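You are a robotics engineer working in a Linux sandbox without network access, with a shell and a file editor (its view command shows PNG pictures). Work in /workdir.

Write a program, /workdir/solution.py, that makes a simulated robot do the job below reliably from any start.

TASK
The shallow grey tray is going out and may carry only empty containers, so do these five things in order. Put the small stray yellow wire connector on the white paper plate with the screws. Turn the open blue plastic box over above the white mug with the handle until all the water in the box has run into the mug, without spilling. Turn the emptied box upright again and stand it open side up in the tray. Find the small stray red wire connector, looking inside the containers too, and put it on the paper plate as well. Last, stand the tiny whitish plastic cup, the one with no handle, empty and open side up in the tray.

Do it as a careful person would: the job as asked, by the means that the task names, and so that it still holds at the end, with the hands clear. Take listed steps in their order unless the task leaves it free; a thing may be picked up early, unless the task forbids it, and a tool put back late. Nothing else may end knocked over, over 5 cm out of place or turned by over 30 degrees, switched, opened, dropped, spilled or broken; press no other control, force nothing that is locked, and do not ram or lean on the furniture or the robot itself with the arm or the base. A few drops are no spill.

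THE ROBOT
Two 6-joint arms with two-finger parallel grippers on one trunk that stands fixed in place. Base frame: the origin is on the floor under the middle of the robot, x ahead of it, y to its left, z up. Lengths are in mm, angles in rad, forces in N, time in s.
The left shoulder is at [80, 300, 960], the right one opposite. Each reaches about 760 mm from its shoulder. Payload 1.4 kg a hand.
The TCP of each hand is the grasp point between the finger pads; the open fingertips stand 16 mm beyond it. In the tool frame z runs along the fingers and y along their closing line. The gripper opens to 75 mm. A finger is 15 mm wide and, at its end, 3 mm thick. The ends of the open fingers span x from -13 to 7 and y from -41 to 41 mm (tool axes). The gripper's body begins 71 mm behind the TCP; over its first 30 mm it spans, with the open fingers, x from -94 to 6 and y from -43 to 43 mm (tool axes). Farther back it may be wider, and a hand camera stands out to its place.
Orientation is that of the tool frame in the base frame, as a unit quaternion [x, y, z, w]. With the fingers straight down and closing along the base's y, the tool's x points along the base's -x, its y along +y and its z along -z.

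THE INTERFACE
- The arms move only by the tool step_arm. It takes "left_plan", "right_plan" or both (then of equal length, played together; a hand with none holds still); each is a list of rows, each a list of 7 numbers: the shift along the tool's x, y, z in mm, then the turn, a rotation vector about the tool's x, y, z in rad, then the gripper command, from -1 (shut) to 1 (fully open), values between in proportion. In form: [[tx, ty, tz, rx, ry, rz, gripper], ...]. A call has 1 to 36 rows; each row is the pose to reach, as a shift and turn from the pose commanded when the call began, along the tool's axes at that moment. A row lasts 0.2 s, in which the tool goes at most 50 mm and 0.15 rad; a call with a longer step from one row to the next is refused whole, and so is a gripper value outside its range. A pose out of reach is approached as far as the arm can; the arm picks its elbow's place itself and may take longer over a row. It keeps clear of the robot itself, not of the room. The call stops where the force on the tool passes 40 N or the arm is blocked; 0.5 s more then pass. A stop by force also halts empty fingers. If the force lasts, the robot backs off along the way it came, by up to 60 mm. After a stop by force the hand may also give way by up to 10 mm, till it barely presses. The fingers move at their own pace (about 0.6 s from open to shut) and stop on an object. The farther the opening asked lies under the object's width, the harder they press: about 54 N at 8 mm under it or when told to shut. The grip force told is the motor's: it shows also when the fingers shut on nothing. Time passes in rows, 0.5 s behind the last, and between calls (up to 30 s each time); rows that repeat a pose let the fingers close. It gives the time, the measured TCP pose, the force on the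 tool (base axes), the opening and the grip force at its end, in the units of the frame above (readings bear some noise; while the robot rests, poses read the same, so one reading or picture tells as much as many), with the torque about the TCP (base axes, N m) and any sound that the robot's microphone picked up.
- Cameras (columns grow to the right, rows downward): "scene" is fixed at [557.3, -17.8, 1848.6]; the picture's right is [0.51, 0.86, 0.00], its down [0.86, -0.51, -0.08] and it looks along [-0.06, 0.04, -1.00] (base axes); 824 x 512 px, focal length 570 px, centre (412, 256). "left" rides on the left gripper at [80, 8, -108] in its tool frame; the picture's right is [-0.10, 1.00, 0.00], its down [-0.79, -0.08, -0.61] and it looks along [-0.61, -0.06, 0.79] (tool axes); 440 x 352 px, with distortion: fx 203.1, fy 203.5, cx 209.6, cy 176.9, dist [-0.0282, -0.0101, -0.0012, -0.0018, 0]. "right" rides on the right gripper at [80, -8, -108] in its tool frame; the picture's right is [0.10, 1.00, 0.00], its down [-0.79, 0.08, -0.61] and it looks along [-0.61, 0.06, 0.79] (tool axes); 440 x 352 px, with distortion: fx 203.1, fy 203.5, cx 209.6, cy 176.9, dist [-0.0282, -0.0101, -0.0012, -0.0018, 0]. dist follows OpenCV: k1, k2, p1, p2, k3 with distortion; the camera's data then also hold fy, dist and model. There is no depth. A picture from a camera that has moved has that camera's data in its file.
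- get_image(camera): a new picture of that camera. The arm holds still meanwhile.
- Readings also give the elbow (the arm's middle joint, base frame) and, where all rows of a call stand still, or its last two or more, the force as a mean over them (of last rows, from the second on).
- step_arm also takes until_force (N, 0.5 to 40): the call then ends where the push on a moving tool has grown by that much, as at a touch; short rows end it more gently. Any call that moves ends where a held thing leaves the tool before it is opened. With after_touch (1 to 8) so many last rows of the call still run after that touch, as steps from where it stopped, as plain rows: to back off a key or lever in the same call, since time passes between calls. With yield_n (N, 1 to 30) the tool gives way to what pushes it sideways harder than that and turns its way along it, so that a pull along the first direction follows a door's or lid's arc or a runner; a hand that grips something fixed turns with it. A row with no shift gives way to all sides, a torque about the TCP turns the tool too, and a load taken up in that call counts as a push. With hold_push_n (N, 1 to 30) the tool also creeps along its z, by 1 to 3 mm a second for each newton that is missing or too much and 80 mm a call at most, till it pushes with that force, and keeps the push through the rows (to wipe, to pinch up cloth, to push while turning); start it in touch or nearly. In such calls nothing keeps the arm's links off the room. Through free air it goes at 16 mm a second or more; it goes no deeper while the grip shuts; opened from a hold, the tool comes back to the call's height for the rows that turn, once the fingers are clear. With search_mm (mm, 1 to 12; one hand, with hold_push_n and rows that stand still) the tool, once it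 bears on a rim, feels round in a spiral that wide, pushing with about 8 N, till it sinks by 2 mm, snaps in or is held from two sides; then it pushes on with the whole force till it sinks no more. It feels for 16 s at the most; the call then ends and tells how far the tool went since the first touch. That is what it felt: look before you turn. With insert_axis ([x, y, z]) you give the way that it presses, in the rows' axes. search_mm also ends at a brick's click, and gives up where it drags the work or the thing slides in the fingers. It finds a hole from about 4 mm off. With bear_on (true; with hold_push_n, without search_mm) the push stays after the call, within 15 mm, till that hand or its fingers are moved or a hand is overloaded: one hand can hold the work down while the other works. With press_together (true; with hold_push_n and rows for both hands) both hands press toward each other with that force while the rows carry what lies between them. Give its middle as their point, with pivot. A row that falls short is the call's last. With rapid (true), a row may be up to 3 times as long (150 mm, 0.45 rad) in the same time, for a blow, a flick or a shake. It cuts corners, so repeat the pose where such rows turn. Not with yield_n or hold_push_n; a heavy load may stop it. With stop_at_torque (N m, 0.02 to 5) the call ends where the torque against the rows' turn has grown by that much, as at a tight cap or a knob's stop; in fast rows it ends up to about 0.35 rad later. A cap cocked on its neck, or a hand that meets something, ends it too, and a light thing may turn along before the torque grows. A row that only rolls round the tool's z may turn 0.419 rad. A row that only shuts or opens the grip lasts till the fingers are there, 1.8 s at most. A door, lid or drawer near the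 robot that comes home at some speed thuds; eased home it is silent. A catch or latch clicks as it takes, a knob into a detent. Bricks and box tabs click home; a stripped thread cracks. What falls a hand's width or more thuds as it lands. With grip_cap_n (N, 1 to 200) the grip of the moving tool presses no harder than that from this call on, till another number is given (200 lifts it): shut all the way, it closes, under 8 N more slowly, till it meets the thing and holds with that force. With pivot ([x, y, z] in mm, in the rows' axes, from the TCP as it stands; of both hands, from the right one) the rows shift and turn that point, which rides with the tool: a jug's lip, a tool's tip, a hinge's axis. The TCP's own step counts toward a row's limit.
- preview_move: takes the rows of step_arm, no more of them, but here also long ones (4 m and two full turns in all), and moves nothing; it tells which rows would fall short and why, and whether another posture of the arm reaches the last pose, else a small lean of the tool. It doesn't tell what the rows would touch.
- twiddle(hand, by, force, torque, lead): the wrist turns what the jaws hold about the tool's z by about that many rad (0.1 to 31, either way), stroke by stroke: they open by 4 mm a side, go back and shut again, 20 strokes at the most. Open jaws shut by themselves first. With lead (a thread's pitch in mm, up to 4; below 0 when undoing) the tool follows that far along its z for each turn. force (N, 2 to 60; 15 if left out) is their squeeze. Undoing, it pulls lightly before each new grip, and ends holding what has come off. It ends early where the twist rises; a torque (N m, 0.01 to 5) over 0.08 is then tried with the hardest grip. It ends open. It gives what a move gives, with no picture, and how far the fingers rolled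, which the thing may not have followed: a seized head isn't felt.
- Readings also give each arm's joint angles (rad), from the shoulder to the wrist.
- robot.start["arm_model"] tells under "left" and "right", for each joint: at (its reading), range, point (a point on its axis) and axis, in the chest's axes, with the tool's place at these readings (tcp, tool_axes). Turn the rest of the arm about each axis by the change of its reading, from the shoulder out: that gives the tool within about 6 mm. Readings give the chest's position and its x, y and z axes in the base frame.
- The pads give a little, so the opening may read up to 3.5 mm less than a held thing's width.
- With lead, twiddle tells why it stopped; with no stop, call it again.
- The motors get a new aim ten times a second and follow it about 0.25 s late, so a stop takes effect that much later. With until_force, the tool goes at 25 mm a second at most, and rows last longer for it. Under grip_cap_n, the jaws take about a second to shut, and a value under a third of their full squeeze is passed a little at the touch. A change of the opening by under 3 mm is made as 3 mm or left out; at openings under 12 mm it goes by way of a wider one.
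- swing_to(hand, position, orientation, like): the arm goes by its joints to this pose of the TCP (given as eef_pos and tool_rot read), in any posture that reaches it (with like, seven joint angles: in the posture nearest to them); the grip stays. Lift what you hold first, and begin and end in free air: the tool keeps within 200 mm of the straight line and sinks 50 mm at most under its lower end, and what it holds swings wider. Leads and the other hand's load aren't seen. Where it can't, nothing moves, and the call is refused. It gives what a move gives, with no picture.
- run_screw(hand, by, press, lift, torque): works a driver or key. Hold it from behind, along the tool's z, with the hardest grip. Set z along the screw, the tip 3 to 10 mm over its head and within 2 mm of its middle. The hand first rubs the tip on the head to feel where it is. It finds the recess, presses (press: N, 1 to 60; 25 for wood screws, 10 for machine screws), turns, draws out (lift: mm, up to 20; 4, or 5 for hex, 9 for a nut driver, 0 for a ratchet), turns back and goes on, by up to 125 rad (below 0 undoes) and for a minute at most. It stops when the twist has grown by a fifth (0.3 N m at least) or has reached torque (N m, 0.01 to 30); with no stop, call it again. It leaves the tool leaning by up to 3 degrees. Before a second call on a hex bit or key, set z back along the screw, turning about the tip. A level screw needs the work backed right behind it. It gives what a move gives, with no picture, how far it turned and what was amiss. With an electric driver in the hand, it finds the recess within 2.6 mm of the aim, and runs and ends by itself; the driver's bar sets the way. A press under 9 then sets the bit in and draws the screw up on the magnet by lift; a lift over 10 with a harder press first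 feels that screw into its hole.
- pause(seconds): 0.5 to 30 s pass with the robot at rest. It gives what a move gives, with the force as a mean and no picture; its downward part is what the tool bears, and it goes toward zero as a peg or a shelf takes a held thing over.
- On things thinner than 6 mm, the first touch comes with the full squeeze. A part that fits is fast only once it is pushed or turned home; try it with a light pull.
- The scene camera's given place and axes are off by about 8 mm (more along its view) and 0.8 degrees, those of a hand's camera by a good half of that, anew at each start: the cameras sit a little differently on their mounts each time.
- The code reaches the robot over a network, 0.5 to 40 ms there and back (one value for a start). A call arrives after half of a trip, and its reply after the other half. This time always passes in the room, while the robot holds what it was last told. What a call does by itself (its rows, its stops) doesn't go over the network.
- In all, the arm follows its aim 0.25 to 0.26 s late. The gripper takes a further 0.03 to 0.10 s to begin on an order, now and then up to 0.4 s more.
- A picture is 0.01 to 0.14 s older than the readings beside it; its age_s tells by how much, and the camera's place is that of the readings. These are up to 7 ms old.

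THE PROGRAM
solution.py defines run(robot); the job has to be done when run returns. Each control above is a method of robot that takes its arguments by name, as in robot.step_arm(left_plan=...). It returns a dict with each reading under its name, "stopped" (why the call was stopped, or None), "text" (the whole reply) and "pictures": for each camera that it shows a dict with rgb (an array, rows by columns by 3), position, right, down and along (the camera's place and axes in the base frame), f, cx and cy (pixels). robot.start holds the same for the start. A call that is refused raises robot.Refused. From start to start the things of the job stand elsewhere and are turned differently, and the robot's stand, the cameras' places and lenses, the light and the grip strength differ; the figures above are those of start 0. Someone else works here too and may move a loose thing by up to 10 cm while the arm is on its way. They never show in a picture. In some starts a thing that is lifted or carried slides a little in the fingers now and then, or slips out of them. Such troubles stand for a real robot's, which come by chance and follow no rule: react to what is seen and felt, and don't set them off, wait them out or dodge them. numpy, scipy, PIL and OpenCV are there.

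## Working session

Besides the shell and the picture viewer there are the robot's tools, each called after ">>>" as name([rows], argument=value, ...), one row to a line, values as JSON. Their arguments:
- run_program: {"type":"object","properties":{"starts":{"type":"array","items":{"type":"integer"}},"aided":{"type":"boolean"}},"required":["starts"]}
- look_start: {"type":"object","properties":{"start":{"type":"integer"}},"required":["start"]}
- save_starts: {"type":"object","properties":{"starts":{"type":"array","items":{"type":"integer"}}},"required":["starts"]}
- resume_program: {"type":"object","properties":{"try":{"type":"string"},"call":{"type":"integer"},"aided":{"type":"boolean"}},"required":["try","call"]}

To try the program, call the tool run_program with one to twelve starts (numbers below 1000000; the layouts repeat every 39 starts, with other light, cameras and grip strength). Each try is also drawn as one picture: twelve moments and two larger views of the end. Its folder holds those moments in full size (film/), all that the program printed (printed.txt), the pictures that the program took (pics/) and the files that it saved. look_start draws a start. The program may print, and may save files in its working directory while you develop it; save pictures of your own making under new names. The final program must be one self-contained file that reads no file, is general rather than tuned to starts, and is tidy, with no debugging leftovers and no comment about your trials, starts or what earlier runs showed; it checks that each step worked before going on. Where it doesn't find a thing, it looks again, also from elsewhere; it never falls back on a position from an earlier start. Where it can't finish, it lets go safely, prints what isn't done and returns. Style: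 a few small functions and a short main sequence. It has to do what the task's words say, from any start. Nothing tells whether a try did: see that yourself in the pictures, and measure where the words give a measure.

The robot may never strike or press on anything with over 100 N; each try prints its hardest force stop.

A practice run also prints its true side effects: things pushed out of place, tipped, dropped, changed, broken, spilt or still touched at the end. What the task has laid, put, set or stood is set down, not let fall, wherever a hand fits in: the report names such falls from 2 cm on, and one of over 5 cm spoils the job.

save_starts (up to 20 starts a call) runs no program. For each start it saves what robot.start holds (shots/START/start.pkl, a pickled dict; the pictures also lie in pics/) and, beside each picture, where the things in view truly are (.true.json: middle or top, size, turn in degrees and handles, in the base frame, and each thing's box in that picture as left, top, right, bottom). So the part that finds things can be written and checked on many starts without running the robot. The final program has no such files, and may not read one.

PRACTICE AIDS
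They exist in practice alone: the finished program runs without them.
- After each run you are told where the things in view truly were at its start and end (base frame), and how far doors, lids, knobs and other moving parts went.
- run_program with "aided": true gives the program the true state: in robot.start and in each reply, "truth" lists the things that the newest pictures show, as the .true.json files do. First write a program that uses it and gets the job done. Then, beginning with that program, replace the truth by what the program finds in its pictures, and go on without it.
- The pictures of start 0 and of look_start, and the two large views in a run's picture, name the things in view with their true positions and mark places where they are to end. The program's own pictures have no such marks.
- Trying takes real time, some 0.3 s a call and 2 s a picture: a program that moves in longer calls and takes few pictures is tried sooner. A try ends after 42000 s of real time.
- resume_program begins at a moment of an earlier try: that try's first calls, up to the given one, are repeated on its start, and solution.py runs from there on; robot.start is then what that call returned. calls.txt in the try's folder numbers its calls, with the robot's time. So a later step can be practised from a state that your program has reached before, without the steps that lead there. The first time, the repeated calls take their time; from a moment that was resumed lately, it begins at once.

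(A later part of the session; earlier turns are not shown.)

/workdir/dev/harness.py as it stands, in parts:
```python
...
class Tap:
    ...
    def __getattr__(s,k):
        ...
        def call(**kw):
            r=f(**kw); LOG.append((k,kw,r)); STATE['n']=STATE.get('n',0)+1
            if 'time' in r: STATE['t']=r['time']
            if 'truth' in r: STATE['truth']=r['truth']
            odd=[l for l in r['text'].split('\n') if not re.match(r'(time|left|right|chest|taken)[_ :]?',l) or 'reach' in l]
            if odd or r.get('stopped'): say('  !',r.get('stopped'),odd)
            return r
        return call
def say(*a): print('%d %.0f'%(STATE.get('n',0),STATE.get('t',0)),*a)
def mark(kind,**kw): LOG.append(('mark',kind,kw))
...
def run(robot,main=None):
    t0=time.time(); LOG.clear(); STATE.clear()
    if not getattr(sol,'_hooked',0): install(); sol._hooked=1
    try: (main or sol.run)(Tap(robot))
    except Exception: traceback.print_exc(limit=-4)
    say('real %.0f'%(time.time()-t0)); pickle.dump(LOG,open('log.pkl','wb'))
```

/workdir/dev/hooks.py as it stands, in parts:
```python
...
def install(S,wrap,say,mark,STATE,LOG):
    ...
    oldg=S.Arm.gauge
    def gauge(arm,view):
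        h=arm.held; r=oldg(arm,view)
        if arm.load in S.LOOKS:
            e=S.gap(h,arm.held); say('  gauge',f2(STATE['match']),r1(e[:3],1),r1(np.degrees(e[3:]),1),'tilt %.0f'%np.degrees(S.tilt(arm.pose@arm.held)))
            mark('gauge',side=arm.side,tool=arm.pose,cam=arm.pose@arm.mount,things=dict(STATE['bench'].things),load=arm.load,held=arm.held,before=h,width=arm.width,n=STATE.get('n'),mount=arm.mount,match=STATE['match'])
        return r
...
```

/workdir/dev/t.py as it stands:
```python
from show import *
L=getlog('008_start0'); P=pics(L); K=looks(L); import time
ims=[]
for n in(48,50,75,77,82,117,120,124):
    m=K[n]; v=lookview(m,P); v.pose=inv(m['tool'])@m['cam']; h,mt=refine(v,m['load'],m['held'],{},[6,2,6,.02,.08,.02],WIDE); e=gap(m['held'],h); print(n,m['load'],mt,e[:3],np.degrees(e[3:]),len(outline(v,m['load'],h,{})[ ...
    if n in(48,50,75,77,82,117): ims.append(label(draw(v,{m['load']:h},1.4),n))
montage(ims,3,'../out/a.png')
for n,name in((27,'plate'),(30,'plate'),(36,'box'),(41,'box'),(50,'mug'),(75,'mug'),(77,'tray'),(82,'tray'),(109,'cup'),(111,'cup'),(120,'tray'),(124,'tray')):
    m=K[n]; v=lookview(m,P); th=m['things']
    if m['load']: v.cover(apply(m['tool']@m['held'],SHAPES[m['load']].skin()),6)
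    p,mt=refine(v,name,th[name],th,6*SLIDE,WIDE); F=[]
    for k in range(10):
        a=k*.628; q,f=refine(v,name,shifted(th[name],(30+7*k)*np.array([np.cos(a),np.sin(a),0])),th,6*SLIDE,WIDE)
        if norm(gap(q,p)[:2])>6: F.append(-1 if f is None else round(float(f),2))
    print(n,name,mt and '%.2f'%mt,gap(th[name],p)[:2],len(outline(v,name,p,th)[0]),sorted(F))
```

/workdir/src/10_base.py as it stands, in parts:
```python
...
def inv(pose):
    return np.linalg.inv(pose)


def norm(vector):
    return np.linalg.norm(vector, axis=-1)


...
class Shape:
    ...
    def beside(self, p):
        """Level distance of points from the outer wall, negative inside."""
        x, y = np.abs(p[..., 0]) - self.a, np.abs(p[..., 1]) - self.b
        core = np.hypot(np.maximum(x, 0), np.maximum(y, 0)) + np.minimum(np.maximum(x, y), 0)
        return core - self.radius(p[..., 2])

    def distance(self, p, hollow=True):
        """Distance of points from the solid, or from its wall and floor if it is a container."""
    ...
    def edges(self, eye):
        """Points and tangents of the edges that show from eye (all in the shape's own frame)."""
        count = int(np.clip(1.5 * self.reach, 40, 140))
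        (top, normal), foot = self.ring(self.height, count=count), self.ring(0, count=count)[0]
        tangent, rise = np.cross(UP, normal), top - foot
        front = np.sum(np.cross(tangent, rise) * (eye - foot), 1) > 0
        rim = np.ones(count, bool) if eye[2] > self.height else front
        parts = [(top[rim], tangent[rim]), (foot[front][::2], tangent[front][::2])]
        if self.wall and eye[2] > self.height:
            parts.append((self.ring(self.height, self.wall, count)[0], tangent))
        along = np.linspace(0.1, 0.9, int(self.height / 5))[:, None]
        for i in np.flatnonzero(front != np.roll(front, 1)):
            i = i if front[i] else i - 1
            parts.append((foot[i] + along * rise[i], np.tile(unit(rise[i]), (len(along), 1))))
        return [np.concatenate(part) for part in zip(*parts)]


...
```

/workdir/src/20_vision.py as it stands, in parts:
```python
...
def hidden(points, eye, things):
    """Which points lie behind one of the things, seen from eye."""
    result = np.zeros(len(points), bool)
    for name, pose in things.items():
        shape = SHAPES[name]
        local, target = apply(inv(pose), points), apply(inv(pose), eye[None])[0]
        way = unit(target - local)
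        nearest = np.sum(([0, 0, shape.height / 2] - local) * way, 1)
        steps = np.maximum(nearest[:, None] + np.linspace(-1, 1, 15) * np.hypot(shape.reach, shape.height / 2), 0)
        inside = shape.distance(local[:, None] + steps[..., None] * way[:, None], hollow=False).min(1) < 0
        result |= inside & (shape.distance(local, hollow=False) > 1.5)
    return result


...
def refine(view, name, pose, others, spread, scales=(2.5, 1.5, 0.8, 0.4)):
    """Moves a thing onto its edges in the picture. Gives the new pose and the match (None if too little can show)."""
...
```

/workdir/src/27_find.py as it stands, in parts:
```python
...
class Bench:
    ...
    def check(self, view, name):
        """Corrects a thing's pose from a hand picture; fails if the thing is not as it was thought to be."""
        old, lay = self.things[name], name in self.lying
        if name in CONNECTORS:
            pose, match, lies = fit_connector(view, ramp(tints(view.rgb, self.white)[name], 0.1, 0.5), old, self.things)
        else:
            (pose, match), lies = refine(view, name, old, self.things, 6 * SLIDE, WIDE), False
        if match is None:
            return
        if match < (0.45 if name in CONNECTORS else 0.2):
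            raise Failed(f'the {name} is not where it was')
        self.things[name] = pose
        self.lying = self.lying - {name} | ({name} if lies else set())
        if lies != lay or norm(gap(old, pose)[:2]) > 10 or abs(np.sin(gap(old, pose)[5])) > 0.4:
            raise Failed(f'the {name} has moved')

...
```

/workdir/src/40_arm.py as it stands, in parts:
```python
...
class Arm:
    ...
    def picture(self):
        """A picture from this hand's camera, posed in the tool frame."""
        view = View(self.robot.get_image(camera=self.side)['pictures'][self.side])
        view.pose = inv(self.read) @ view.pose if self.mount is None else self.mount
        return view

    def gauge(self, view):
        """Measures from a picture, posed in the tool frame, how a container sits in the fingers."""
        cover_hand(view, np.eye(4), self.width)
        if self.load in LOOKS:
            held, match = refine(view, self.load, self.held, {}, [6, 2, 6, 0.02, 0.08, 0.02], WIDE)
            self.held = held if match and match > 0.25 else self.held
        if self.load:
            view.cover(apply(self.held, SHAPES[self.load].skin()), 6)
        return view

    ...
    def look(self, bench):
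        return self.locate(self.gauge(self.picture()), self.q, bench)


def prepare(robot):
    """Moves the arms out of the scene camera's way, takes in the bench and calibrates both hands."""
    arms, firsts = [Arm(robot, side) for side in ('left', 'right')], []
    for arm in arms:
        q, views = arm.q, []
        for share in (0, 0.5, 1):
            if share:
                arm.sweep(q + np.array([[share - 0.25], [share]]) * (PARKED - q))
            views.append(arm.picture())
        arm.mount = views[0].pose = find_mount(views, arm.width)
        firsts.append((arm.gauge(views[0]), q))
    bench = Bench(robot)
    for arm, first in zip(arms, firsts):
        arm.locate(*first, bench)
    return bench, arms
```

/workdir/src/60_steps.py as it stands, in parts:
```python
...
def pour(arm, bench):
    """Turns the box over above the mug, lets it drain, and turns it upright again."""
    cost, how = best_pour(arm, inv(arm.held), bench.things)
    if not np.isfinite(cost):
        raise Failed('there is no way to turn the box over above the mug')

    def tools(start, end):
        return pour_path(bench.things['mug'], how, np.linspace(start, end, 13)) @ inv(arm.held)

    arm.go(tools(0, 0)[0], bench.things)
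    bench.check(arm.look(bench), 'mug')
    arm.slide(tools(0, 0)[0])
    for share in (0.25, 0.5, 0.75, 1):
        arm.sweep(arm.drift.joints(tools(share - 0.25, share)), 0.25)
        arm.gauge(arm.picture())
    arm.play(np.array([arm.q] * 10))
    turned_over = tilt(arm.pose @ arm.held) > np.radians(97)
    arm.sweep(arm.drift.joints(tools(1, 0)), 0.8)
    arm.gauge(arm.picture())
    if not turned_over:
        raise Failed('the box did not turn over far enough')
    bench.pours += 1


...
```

View /workdir/out/a.png

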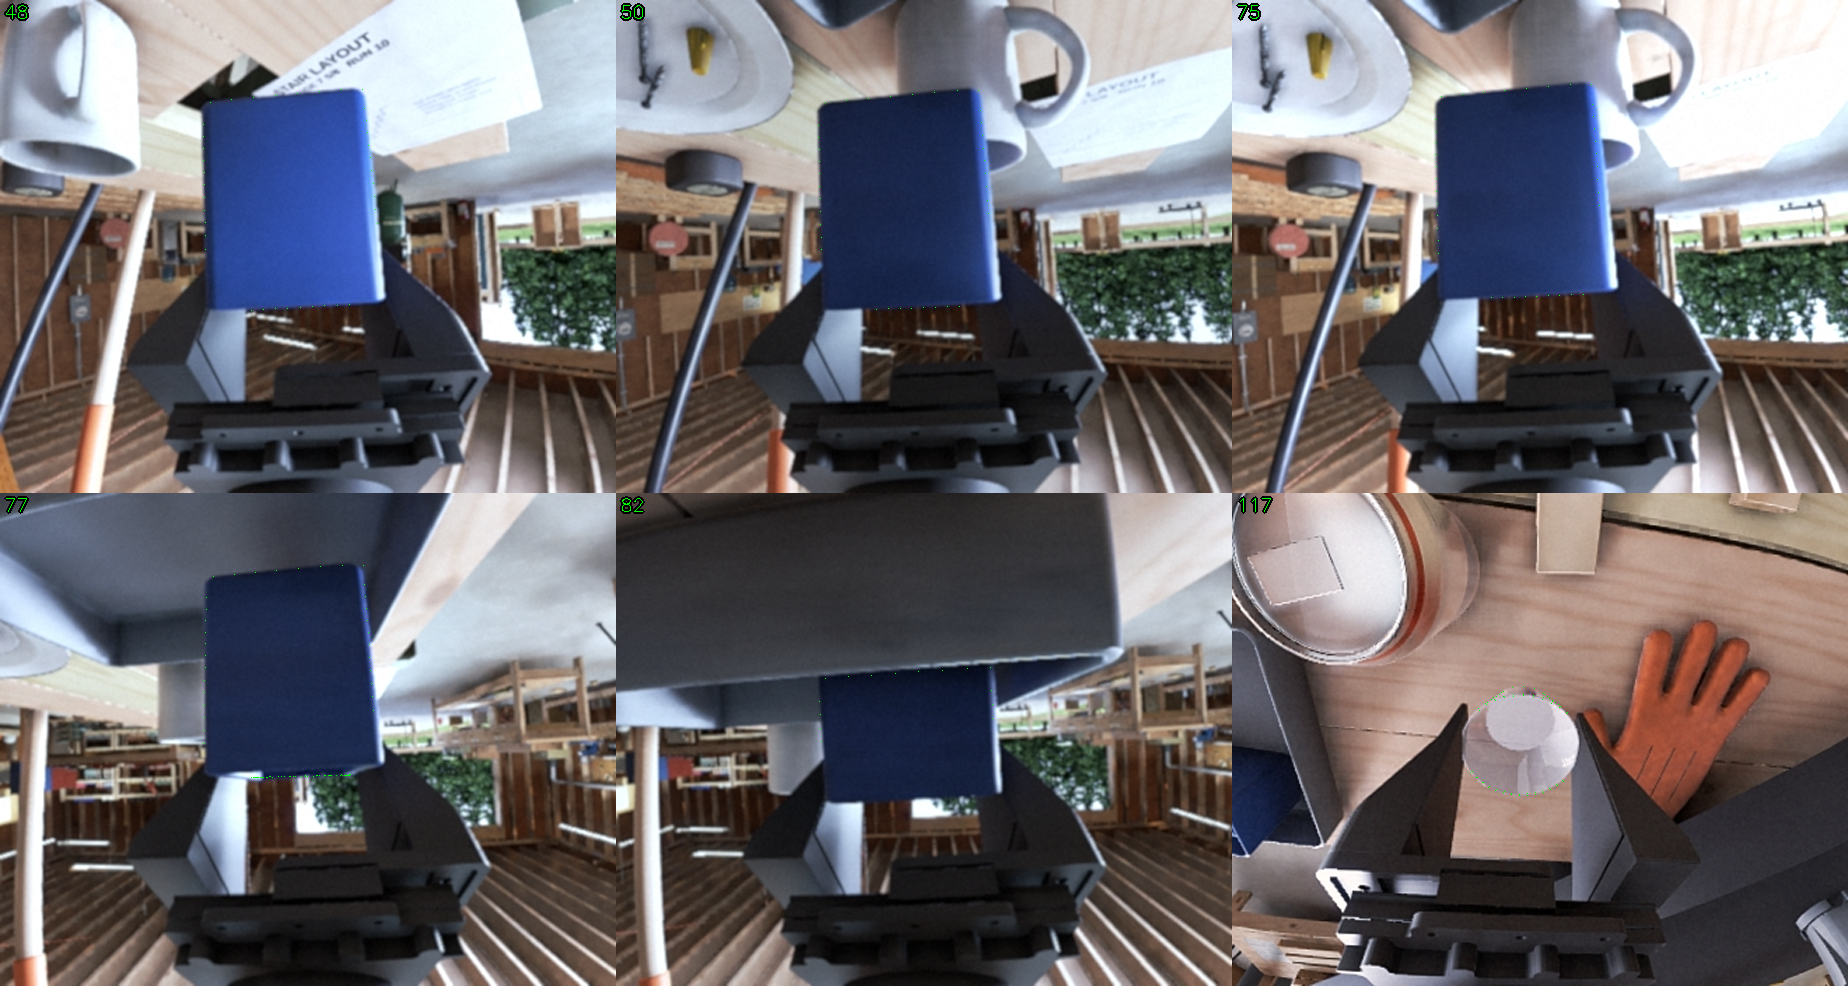

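```bash
cd /workdir; python3 - <<'E'
p='src/20_vision.py'; s=open(p).read()
s=s.replace("""        result |= inside & (shape.distance(local, hollow=False) > 1.5)
""","""        at_rim = local + way * (shape.height - local[:, 2:]) / np.maximum(way[:, 2:], 0.01)
        result |= np.where(shape.distance(local, hollow=False) > 1.5, inside, shape.beside(at_rim) > 2)
""")
open(p,'w').write(s)
p='src/10_base.py'; s=open(p).read()
s=s.replace("""        count = int(np.clip(1.5 * self.reach, 40, 140))
""","""        density = 2 if norm(eye) < 190 else 1
        count = int(np.clip(1.5 * self.reach * density, 40, 160))
""").replace("(foot[front][::2], tangent[front][::2])","(foot[front][::3 - density], tangent[front][::3 - density])").replace("int(self.height / 5))[:, None]","int(self.height * density / 5))[:, None]")
open(p,'w').write(s)
p='src/40_arm.py'; s=open(p).read()
s=s.replace("def gauge(self, view):","def gauge(self, view, things):").replace("""            held, match = refine(view, self.load, self.held, {}, [6""","""            around = {name: inv(self.pose) @ pose for name, pose in things.items()}
            held, match = refine(view, self.load, self.held, around, [6""").replace("self.gauge(self.picture())","self.gauge(self.picture(), bench.things)").replace("arm.gauge(views[0])","arm.gauge(views[0], {})")
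open(p,'w').write(s)
p='src/60_steps.py'; s=open(p).read()
s=s.replace("arm.gauge(arm.picture())","arm.gauge(arm.picture(), bench.things)")
open(p,'w').write(s)
p='src/27_find.py'; s=open(p).read()
s=s.replace("CONNECTORS else 0.2)","CONNECTORS else 0.23)")
open(p,'w').write(s)
p='dev/hooks.py'; s=open(p).read()
s=s.replace("def gauge(arm,view):","def gauge(arm,view,th):").replace("r=oldg(arm,view)","r=oldg(arm,view,th)")
open(p,'w').write(s)
p='dev/harness.py'; s=open(p).read()
s=s.replace("""def say(*a): print('%d %.0f'%(STATE.get('n',0),STATE.get('t',0)),*a)""","""TXT=[]
def say(*a,show=False):
    line=' '.join(map(str,('%d %.0f'%(STATE.get('n',0),STATE.get('t',0)),*a))); TXT.append(line)
    if show: print(line)""").replace("say('  !',r.get('stopped'),odd)","say('  !',r.get('stopped'),odd,show=True)").replace("LOG.clear(); STATE.clear()","LOG.clear(); STATE.clear(); TXT.clear(); sol.print=lambda *a: say(*a,show=True)").replace("say('real %.0f'%(time.time()-t0));","say('real %.0f'%(time.time()-t0),show=True); open('trace.txt','w').write('\\n'.join(TXT)+'\\n');")
open(p,'w').write(s)
E
cd dev; python3 build.py; sed -i 's/^for n,name in((27.*/for n,name in ():/; s/m\[.held.\],{},\[6/m["held"],{k:inv(m["tool"])@x for k,x in m["things"].items()},[6/' t.py; python3 t.py; cat ../solution.py
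```

```text
48 box 0.631030932103652 [-2.1  0.1  4.8] [ 1.1 -6.3  0.8] 91
50 box 0.579782186901315 [0.7 0.6 6.5] [-0.3 -1.6 -0.5] 90
75 box 0.6059514920311426 [0.2 0.6 8.8] [-0.1 -4.6 -0.3] 94
77 box 0.4754357310174949 [ 2.  -0.2 13. ] [ 0.8 -6.5  0.4] 236
82 box 0.5587759484650686 [-4.9  0.5 -1.8] [ 0.3  0.9 -0.1] 80
117 cup 0.3659549894417523 [0.1 0.2 0.2] [0.1 0.8 0.1] 141
120 cup 0.6635769243354571 [-0.3  0.1 -0.2] [-0.2 -1.7  0.5] 138
124 cup 0.702219689074784 [-0.2 -0.1 -0.8] [ 0.2 -1.6 -0.1] 138
import sys; sys.path.insert(0,'/workdir/dev')
from harness import run
```

>>> run_program(starts=[1,4,11], aided=true)

```text
start 1: the program ran to its end; ended at 270 s after 135 calls; force stops 0; side effects: none; picture: runs/009_start1/film.png
truly, at the start (base frame, mm): wire connector middle [460.0, 7.0, 764.0], turned 135.0 degrees; paper plate middle [645.0, -157.0, 757.0], turned 135.0 degrees; single outlet box middle [564.0, 185.0, 782.0], turned 157.0 degrees; mug middle [608.0, 85.0, 795.0], turned -133.0 degrees; fixings tray middle [460.0, 7.0, 767.0], turned 135.0 degrees; wire connector middle [334.0, -196.0, 764.0], turned 135.0 degrees; small cup middle [334.0, -196.0, 763.0], turned 135.0 degrees; drink can middle [428.0, -199.0, 808.0], turned 150.0 degrees; cleated plank top middle [487.0, -254.0, 719.0], turned 135.0 degrees; wooden stake middle [535.0, -396.0, 755.0], turned 141.0 degrees; wooden stake middle [440.0, -478.0, 755.0], turned 138.0 degrees; work glove middle [191.0, -235.0, 754.0]; wood screw middle [594.0, -180.0, 756.0], turned 135.0 degrees; wood screw middle [639.0, -199.0, 756.0], turned 150.0 degrees; wood screw middle [614.0, -152.0, 756.0], turned 125.0 degrees; wood screw middle [659.0, -171.0, 756.0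], turned 140.0 degrees
truly, at the end (base frame, mm): wire connector middle [650.0, -107.0, 765.0], turned 151.0 degrees; paper plate middle [645.0, -157.0, 757.0], turned 135.0 degrees; single outlet box middle [421.0, 41.0, 786.0], turned 136.0 degrees; mug middle [608.0, 85.0, 795.0], turned -133.0 degrees; fixings tray middle [460.0, 7.0, 767.0], turned 135.0 degrees; wire connector middle [599.0, -159.0, 765.0], turned 46.0 degrees; small cup middle [475.0, -23.0, 767.0], turned -75.0 degrees; wooden stake middle [440.0, -478.0, 755.0], turned 138.0 degrees; work glove middle [23.0, -464.0, 754.0]; cleated plank top middle [487.0, -254.0, 719.0], turned 135.0 degrees
135 270 The job is done.
135 270 real 928

start 4: the program ran to its end; ended at 226 s after 108 calls; force stops 0; side effects: none; picture: runs/009_start4/film.png
truly, at the start (base frame, mm): wire connector middle [389.0, 7.0, 764.0], turned 135.0 degrees; paper plate middle [574.0, -157.0, 757.0], turned 135.0 degrees; single outlet box middle [404.0, 197.0, 782.0], turned -84.0 degrees; mug middle [534.0, 111.0, 795.0], turned 13.0 degrees; fixings tray middle [389.0, 7.0, 767.0], turned 135.0 degrees; wire connector middle [264.0, -196.0, 764.0], turned 135.0 degrees; small cup middle [264.0, -196.0, 763.0], turned 135.0 degrees; drink can middle [357.0, -199.0, 808.0], turned 150.0 degrees; wooden stake middle [464.0, -396.0, 755.0], turned 141.0 degrees; cleated plank top middle [416.0, -254.0, 719.0], turned 135.0 degrees; wooden stake middle [370.0, -478.0, 755.0], turned 138.0 degrees; wood screw middle [523.0, -180.0, 756.0], turned 135.0 degrees; wood screw middle [568.0, -199.0, 756.0], turned 150.0 degrees; wood screw middle [544.0, -152.0, 756.0], turned 125.0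 degrees; wood screw middle [588.0, -171.0, 756.0], turned 140.0 degrees; layout sheet middle [624.0, 360.0, 748.0], its own corners [[796.0, 400.0, 748.0], [628.0, 536.0, 745.0], [453.0, 320.0, 747.0], [620.0, 184.0, 744.0]], 100% lying open
truly, at the end (base frame, mm): wire connector middle [546.0, -105.0, 765.0], turned 14.0 degrees; paper plate middle [574.0, -157.0, 757.0], turned 135.0 degrees; single outlet box middle [351.0, 42.0, 786.0], turned -44.0 degrees; mug middle [534.0, 111.0, 795.0], turned 13.0 degrees; fixings tray middle [389.0, 7.0, 767.0], turned 135.0 degrees; wire connector middle [599.0, -102.0, 765.0], turned 71.0 degrees; small cup middle [409.0, -31.0, 767.0], turned -19.0 degrees; wooden stake middle [370.0, -478.0, 755.0], turned 138.0 degrees; cleated plank top middle [416.0, -254.0, 719.0], turned 135.0 degrees; wooden stake middle [464.0, -396.0, 755.0], turned 141.0 degrees
108 226 The job is done.
108 226 real 827

start 11: the program ran to its end; ended at 213 s after 108 calls; force stops 0; side effects: none; picture: runs/009_start11/film.png
truly, at the start (base frame, mm): wire connector middle [495.0, 42.0, 764.0], turned 135.0 degrees; paper plate middle [680.0, -122.0, 757.0], turned 135.0 degrees; single outlet box middle [540.0, 238.0, 782.0], turned -105.0 degrees; mug middle [642.0, 113.0, 795.0], turned 51.0 degrees; fixings tray middle [495.0, 42.0, 767.0], turned 135.0 degrees; wire connector middle [370.0, -161.0, 764.0], turned 135.0 degrees; small cup middle [370.0, -161.0, 763.0], turned 135.0 degrees; cleated plank top middle [522.0, -218.0, 719.0], turned 135.0 degrees; drink can middle [463.0, -164.0, 808.0], turned 150.0 degrees; wooden stake middle [476.0, -443.0, 755.0], turned 138.0 degrees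; wooden stake middle [570.0, -360.0, 755.0], turned 141.0 degrees; work glove middle [226.0, -199.0, 754.0]; wood screw middle [629.0, -144.0, 756.0], turned 135.0 degrees; wood screw middle [674.0, -163.0, 756.0], turned 150.0 degrees; wood screw middle [650.0, -117.0, 756.0], turned 125.0 degrees; wood screw middle [694.0, -136.0, 756.0], turned 140.0 degrees
truly, at the end (base frame, mm): wire connector middle [618.0, -112.0, 765.0], turned 150.0 degrees; paper plate middle [680.0, -122.0, 757.0], turned 135.0 degrees; single outlet box middle [459.0, 76.0, 786.0], turned -47.0 degrees; mug middle [642.0, 113.0, 795.0], turned 51.0 degrees; fixings tray middle [495.0, 42.0, 767.0], turned 135.0 degrees; wire connector middle [661.0, -181.0, 765.0], turned 49.0 degrees; small cup middle [545.0, 24.0, 767.0], turned -168.0 degrees; wooden stake middle [476.0, -443.0, 755.0], turned 138.0 degrees
108 213 The job is done.
108 213 real 834
```

```bash
cd /workdir; cat runs/009_start1/trace.txt; grep -E "SURVEY|gauge|check|PICK|fingers \(0" runs/009_start4/trace.txt | cut -c1-150
```

```text
11 11  look l 100 (0.1 0.7 2.4) 3.1 w 75.0
11 11  look r 254 (4.8 -3.6 2.6) 1.6 w 75.0
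12 11 SURVEY pla 1.24/0.66, tra 0.97/0.57, box 1.07/0.53, mug 1.01/0.57, can 0.41/-, cup 0.27/0.38, yel 0.71/-, red 0.61/- blue 0.00
12 11 PICK yellow right 0.6 (-0 -36 0) open 25
14 25  look r 232 (-3.1 -5.9 -7.6) 1.1 w 25.5
14 25   check yellow 0.94 (0.7 0.0) 0.0 
15 28  slide (-0.4 0.3 0.8) F (-1 -1 1)
16 28  look r 207 (0.4 -0.3 -0.1) 0.1 w 25.5
16 28   check yellow 0.93 (-0.7 0.0) 0.0 
19 33  slide (0.3 -0.2 -0.2) F (-4 -3 2)
20 35  fingers (0, 15) 12.9 12.0
21 37  slide (-0.3 -1.3 -4.7) F (0 0 -2)
22 37  look r 246 (-0.4 0.9 -0.6) 0.1 w 12.9
24 41  look r 133 (-0.4 4.9 4.3) 0.5 w 12.9
24 41   check plate 0.42 (-5.5 -4.1) 0.0 
27 46  slide (-3.3 -0.8 -3.6) F (4 2 -1)
28 46  look r 53 (-0.5 0.8 0.5) 0.9 w 12.9
28 46   check plate 0.41 (1.3 0.2) 0.0 
29 47  slide (2.4 1.7 2.7) F (-0 2 1)
30 49  fingers (25,) 24.9 0.1
31 51  slide (-0.0 0.3 -2.6) F (-1 -1 -2)
33 57 SURVEY pla 1.24/0.66 MOVED 6, tra 0.97/0.56, box 1.07/0.53, mug 1.01/0.57, can 0.41/-, cup 0.26/0.38, yel 0.72/- MOVED 5, red 0.61/- blue 0.00
33 57 PICK box left 1.7 (-90 -25 0) open 28
35 64  look l 232 (-2.2 3.1 -4.1) 0.8 w 28.5
35 64   check box 0.51 (0.3 -0.7) 0.3 
38 69  slide (-3.9 1.6 -4.7) F (5 -2 -1)
39 69  look l 226 (-0.4 -1.0 -0.7) 0.1 w 28.5
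39 69   check box 0.53 (0.6 0.8) -1.1 
42 73  slide (-0.3 1.5 0.8) F (-5 2 1)
43 74  fingers (0, 200) 2.4 55.4
44 76  slide (-5.5 0.8 -11.1) F (0 0 -3)
45 76   gauge 0.60 (-0.6 0.8 1.5) (-0.6 -0.3 -0.1) tilt 1
45 76  look l 169 (-0.1 -0.2 -0.5) 0.1 w 2.4
47 84   gauge 0.55 (0.2 0.2 -0.3) (-0.4 -0.0 -0.3) tilt 1
47 84  look l 123 (2.4 -0.2 -0.2) 0.8 w 2.4
50 89  slide (4.6 -0.7 1.4) F (-2 0 -2)
51 89   gauge 0.56 (0.3 -0.2 -0.2) (0.2 0.1 0.3) tilt 1
51 89  look l 158 (1.0 0.4 -0.6) 0.2 w 2.4
52 91  slide (-1.8 0.5 -1.0) F (-2 -1 1)
53 92  fingers (28,) 27.6 0.1
54 95  slide (-0.2 -0.2 -0.3) F (1 0 -2)
56 102 SURVEY pla 1.24/0.66, tra 0.95/0.56, box 1.02/0.57 MOVED 4, mug 1.01/0.57, can 0.41/-, cup 0.27/0.38, yel 0.72/-, red 0.62/- blue 0.00
56 102 PICK box left 2.0 (180 -50 0) open 75.0
58 109  look l 246 (-3.7 1.5 -4.9) 0.6 w 75.0
58 109   check box 0.53 (1.8 -0.6) 0.5 
61 113  slide (-2.5 -0.0 -2.4) F (1 1 2)
62 113  look l 222 (-0.0 0.3 0.2) 0.1 w 75.0
62 113   check box 0.54 (0.2 -0.2) 0.5 
65 117  slide (-0.4 0.2 -0.8) F (0 1 1)
66 119  fingers (0, 200) 56.4 55.4
67 121  slide (-4.6 0.8 -9.7) F (2 0 -4)
68 121   gauge 0.64 (-0.9 0.1 -0.8) (-0.1 -2.3 -0.2) tilt 1
68 121  look l 175 (-0.1 -0.2 -0.7) 0.1 w 56.4
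70 126   gauge 0.66 (0.9 -0.3 0.6) (0.2 1.6 -0.2) tilt 1
70 126  look l 122 (-1.8 1.4 -0.4) 0.4 w 56.4
70 126   check mug 0.54 (1.5 0.9) 0.0 
71 128  slide (-0.1 0.2 -0.6) F (-0 1 1)
73 133   gauge 0.61 (-1.5 -0.7 -0.6) (1.5 -2.4 0.4) tilt 27
75 139   gauge 0.66 (-0.8 -0.1 0.0) (-0.2 -1.1 0.2) tilt 56
77 145   gauge 0.59 (-0.2 0.4 -0.6) (-0.5 -0.4 0.0) tilt 86
79 150   gauge 0.64 (0.6 0.1 0.4) (-0.2 1.0 -0.0) tilt 116
82 159   gauge 0.65 (1.1 0.4 0.4) (-0.8 1.8 -0.4) tilt 2
84 163   gauge 0.39 (2.7 -0.1 1.1) (0.2 3.7 1.0) tilt 4
84 163  look l 65 (1.9 -2.1 -1.1) 1.2 w 56.4
84 163   check tray 0.40 (0.1 0.4) 0.2 
87 167  slide (-1.1 -2.4 0.4) F (0 1 1)
88 167   gauge 0.59 (-0.5 -0.8 0.3) (0.6 0.1 0.1) tilt 1
88 167  look l 94 (1.4 -1.0 0.8) 0.6 w 56.4
88 167   check tray 0.40 (-0.7 -0.3) -0.0 
89 169  slide (1.2 0.7 2.5) F (-0 -0 1)
90 171  fingers (75.0,) 75.0 0.0
91 173  slide (0.2 0.6 -1.8) F (0 0 -2)
93 178 SURVEY pla 1.23/0.66, tra 0.83/0.59, box 0.91/0.56 MOVED 4, mug 1.01/0.56, can 0.41/-, cup 0.28/0.38, yel 0.72/-, red 0.62/- blue 0.84
93 178 PICK red right 1.7 (75 -24 0) open 25
95 187  look r 212 (1.5 -0.9 -0.3) 1.0 w 24.9
95 187   check red 0.93 (-1.4 -1.4) 0.0 
98 192  slide (-1.0 -0.6 0.9) F (2 0 -2)
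99 192  look r 165 (0.5 0.7 -0.3) 0.4 w 24.9
99 192   check red 0.95 (-0.7 -3.5) 0.0 
100 195  slide (-0.1 0.4 -0.2) F (0 1 2)
101 197  fingers (0, 15) 12.3 12.3
102 200  slide (-1.1 0.7 -0.4) F (0 -1 -2)
103 200  look r 182 (0.1 0.0 -0.2) 0.0 w 12.3
105 206  look r 263 (0.1 -1.5 0.9) 0.1 w 12.3
105 206   check plate 0.52 (-0.2 -0.5) 0.0 
108 210  slide (3.6 0.3 7.8) F (-4 -0 -1)
109 210  look r 239 (0.5 -0.1 -0.3) 0.1 w 12.3
109 210   check plate 0.47 (0.0 -0.3) 0.0 
110 212  slide (-0.1 -0.2 0.1) F (-1 -1 2)
111 214  fingers (25,) 25.5 0.0
112 216  slide (-0.2 -0.8 -4.2) F (3 1 -1)
114 221 SURVEY pla 1.22/0.65, tra 0.83/0.59, box 0.91/0.55, mug 1.01/0.56, can 0.41/-, cup 0.19/0.39, yel 0.73/-, red 0.74/- MOVED 3 blue 0.83
114 221 PICK cup right 0.4 (135 6 0) open 69
117 233  look r 234 (0.5 -0.3 -0.3) 0.4 w 69.3
117 233   check cup 0.45 (-0.0 -0.9) 0.0 
118 235  slide (0.6 0.9 0.2) F (1 -0 2)
119 235  look r 236 (0.7 -0.3 0.4) 0.1 w 69.3
119 235   check cup 0.43 (0.1 0.1) 0.0 
120 238  slide (-0.1 -0.5 -0.1) F (1 0 1)
121 240  fingers (0, 5) 52.2 8.3
122 242  slide (0.3 -1.6 1.1) F (-2 1 -2)
123 242   gauge 0.32 (0.9 0.7 -0.0) (-0.8 1.1 -0.2) tilt 1
123 242  look r 222 (-0.8 0.6 -0.1) 0.3 w 52.2
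126 253   gauge 0.61 (0.0 -0.4 -1.0) (0.4 -1.7 -0.5) tilt 3
126 253  look r 252 (0.6 1.3 -0.4) 0.4 w 52.2
126 253   check tray 0.53 (-0.1 -0.1) -0.0 
129 258  slide (1.0 0.5 1.9) F (1 1 0)
130 258   gauge 0.68 (0.1 -0.4 -0.3) (0.4 -0.4 -0.1) tilt 1
130 258  look r 256 (0.8 -0.2 -0.5) 0.4 w 52.2
130 258   check tray 0.55 (0.6 -0.4) 0.1 
131 260  slide (0.3 0.4 -0.8) F (4 2 2)
132 262  fingers (69,) 69.6 0.1
133 264  slide (-1.3 -3.2 -6.6) F (0 -1 -2)
135 270 SURVEY pla 1.22/0.65, tra 0.84/0.59, box 0.91/0.56, mug 1.01/0.56, can 0.41/-, cup 0.36/0.55, yel 0.73/-, red 0.73/- blue 0.83
135 270 The job is done.
135 270 real 928
12 11 SURVEY pla 1.35/0.70, tra 0.89/0.49, box 0.87/0.51, mug 1.03/0.57, can 0.30/-, cup 0.29/0.45, yel 0.83/-, red 0.78/- blue 0.00
12 11 PICK yellow right 0.2 (135 -16 0) open 25
14 26   check yellow 0.88 (-1.4 -0.7) 0.0 
18 30   check yellow 0.90 (0.7 -0.7) 0.0 
20 36  fingers (0, 15) 14.0 15.4
24 44   check plate 0.28 (0.9 -0.3) 0.0 
28 49   check plate 0.31 (-2.2 -3.2) 0.0 
33 60 SURVEY pla 1.34/0.70 MOVED 4, tra 0.89/0.49, box 0.88/0.51, mug 1.04/0.57, can 0.30/-, cup 0.28/0.44, yel 0.82/-, red 0.77/- blue 0.00
33 60 PICK box left 1.5 (-0 -40 0) open 75.0
35 67   check box 0.54 (-0.1 -0.1) -0.2 
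37 69   check box 0.56 (0.6 0.3) 0.2 
39 73  fingers (0, 200) 56.6 57.6
41 76   gauge 0.67 (-0.3 0.2 -0.9) (-0.4 -0.5 -0.2) tilt 1
43 84   gauge 0.58 (-0.4 -0.1 -0.3) (0.3 -0.8 -0.0) tilt 0
43 84   check mug - (0.0 0.0) 0.0 
48 93   gauge 0.62 (0.8 -0.1 0.3) (0.1 1.0 -0.2) tilt 29
50 98   gauge 0.55 (-0.9 -0.1 -0.5) (0.2 -1.3 0.1) tilt 56
52 104   gauge 0.54 (0.9 0.5 0.8) (-0.8 1.4 -0.3) tilt 88
54 109   gauge 0.64 (-0.2 0.4 1.9) (0.6 1.3 0.4) tilt 116
57 118   gauge 0.53 (-0.0 -0.6 -1.7) (-0.1 -1.5 -0.3) tilt 1
60 129   gauge 0.57 (-0.1 -0.4 0.5) (0.2 0.4 -0.1) tilt 0
60 129   check tray 0.41 (0.1 0.3) -0.1 
62 131   gauge 0.56 (0.3 -1.2 0.4) (0.9 0.7 1.0) tilt 1
62 131   check tray 0.41 (-0.1 -0.2) -0.4 
67 142 SURVEY pla 1.34/0.70, tra 0.75/0.58, box 1.00/0.51 MOVED 5, mug 1.01/0.56, can 0.34/-, cup 0.27/0.45, yel 0.81/-, red 0.79/- blue 0.97
67 142 PICK red right 1.0 (75 -24 0) open 25
69 150   check red 0.84 (-1.4 -1.4) 0.0 
73 155   check red 0.92 (-1.4 -3.5) 0.0 
76 161  fingers (0, 15) 12.9 13.9
80 168   check plate 0.37 (-3.3 -4.4) 0.0 
82 171   check plate 0.35 (-0.0 -0.8) 0.0 
87 182 SURVEY pla 1.34/0.70 MOVED 6, tra 0.76/0.58, box 1.00/0.51, mug 1.00/0.56, can 0.36/-, cup 0.11/0.45, yel 0.81/-, red 0.79/- MOVED 8 blue 0.96
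87 182 PICK cup right 1.1 (90 0 -11) open 69
89 191   check cup 0.43 (-0.3 -0.2) 0.0 
92 194   check cup 0.37 (-0.1 -0.5) 0.0 
96 201  fingers (0, 5) 52.6 5.2
98 203   gauge 0.32 (0.9 -0.3 -0.3) (-0.1 1.9 -0.4) tilt 2
101 212   gauge 0.42 (-1.9 -0.3 -1.1) (4.8 -11.7 0.7) tilt 13
101 212   check tray 0.47 (0.4 -1.0) -0.1 
103 215   gauge 0.63 (1.1 -1.3 -1.3) (3.1 0.6 0.1) tilt 3
103 215   check tray 0.47 (-0.4 0.2) -0.2 
108 226 SURVEY pla 1.34/0.70, tra 0.76/0.58, box 1.00/0.52, mug 1.00/0.56, can 0.35/-, cup 0.77/0.64, yel 0.81/-, red 0.79/- blue 0.95
```

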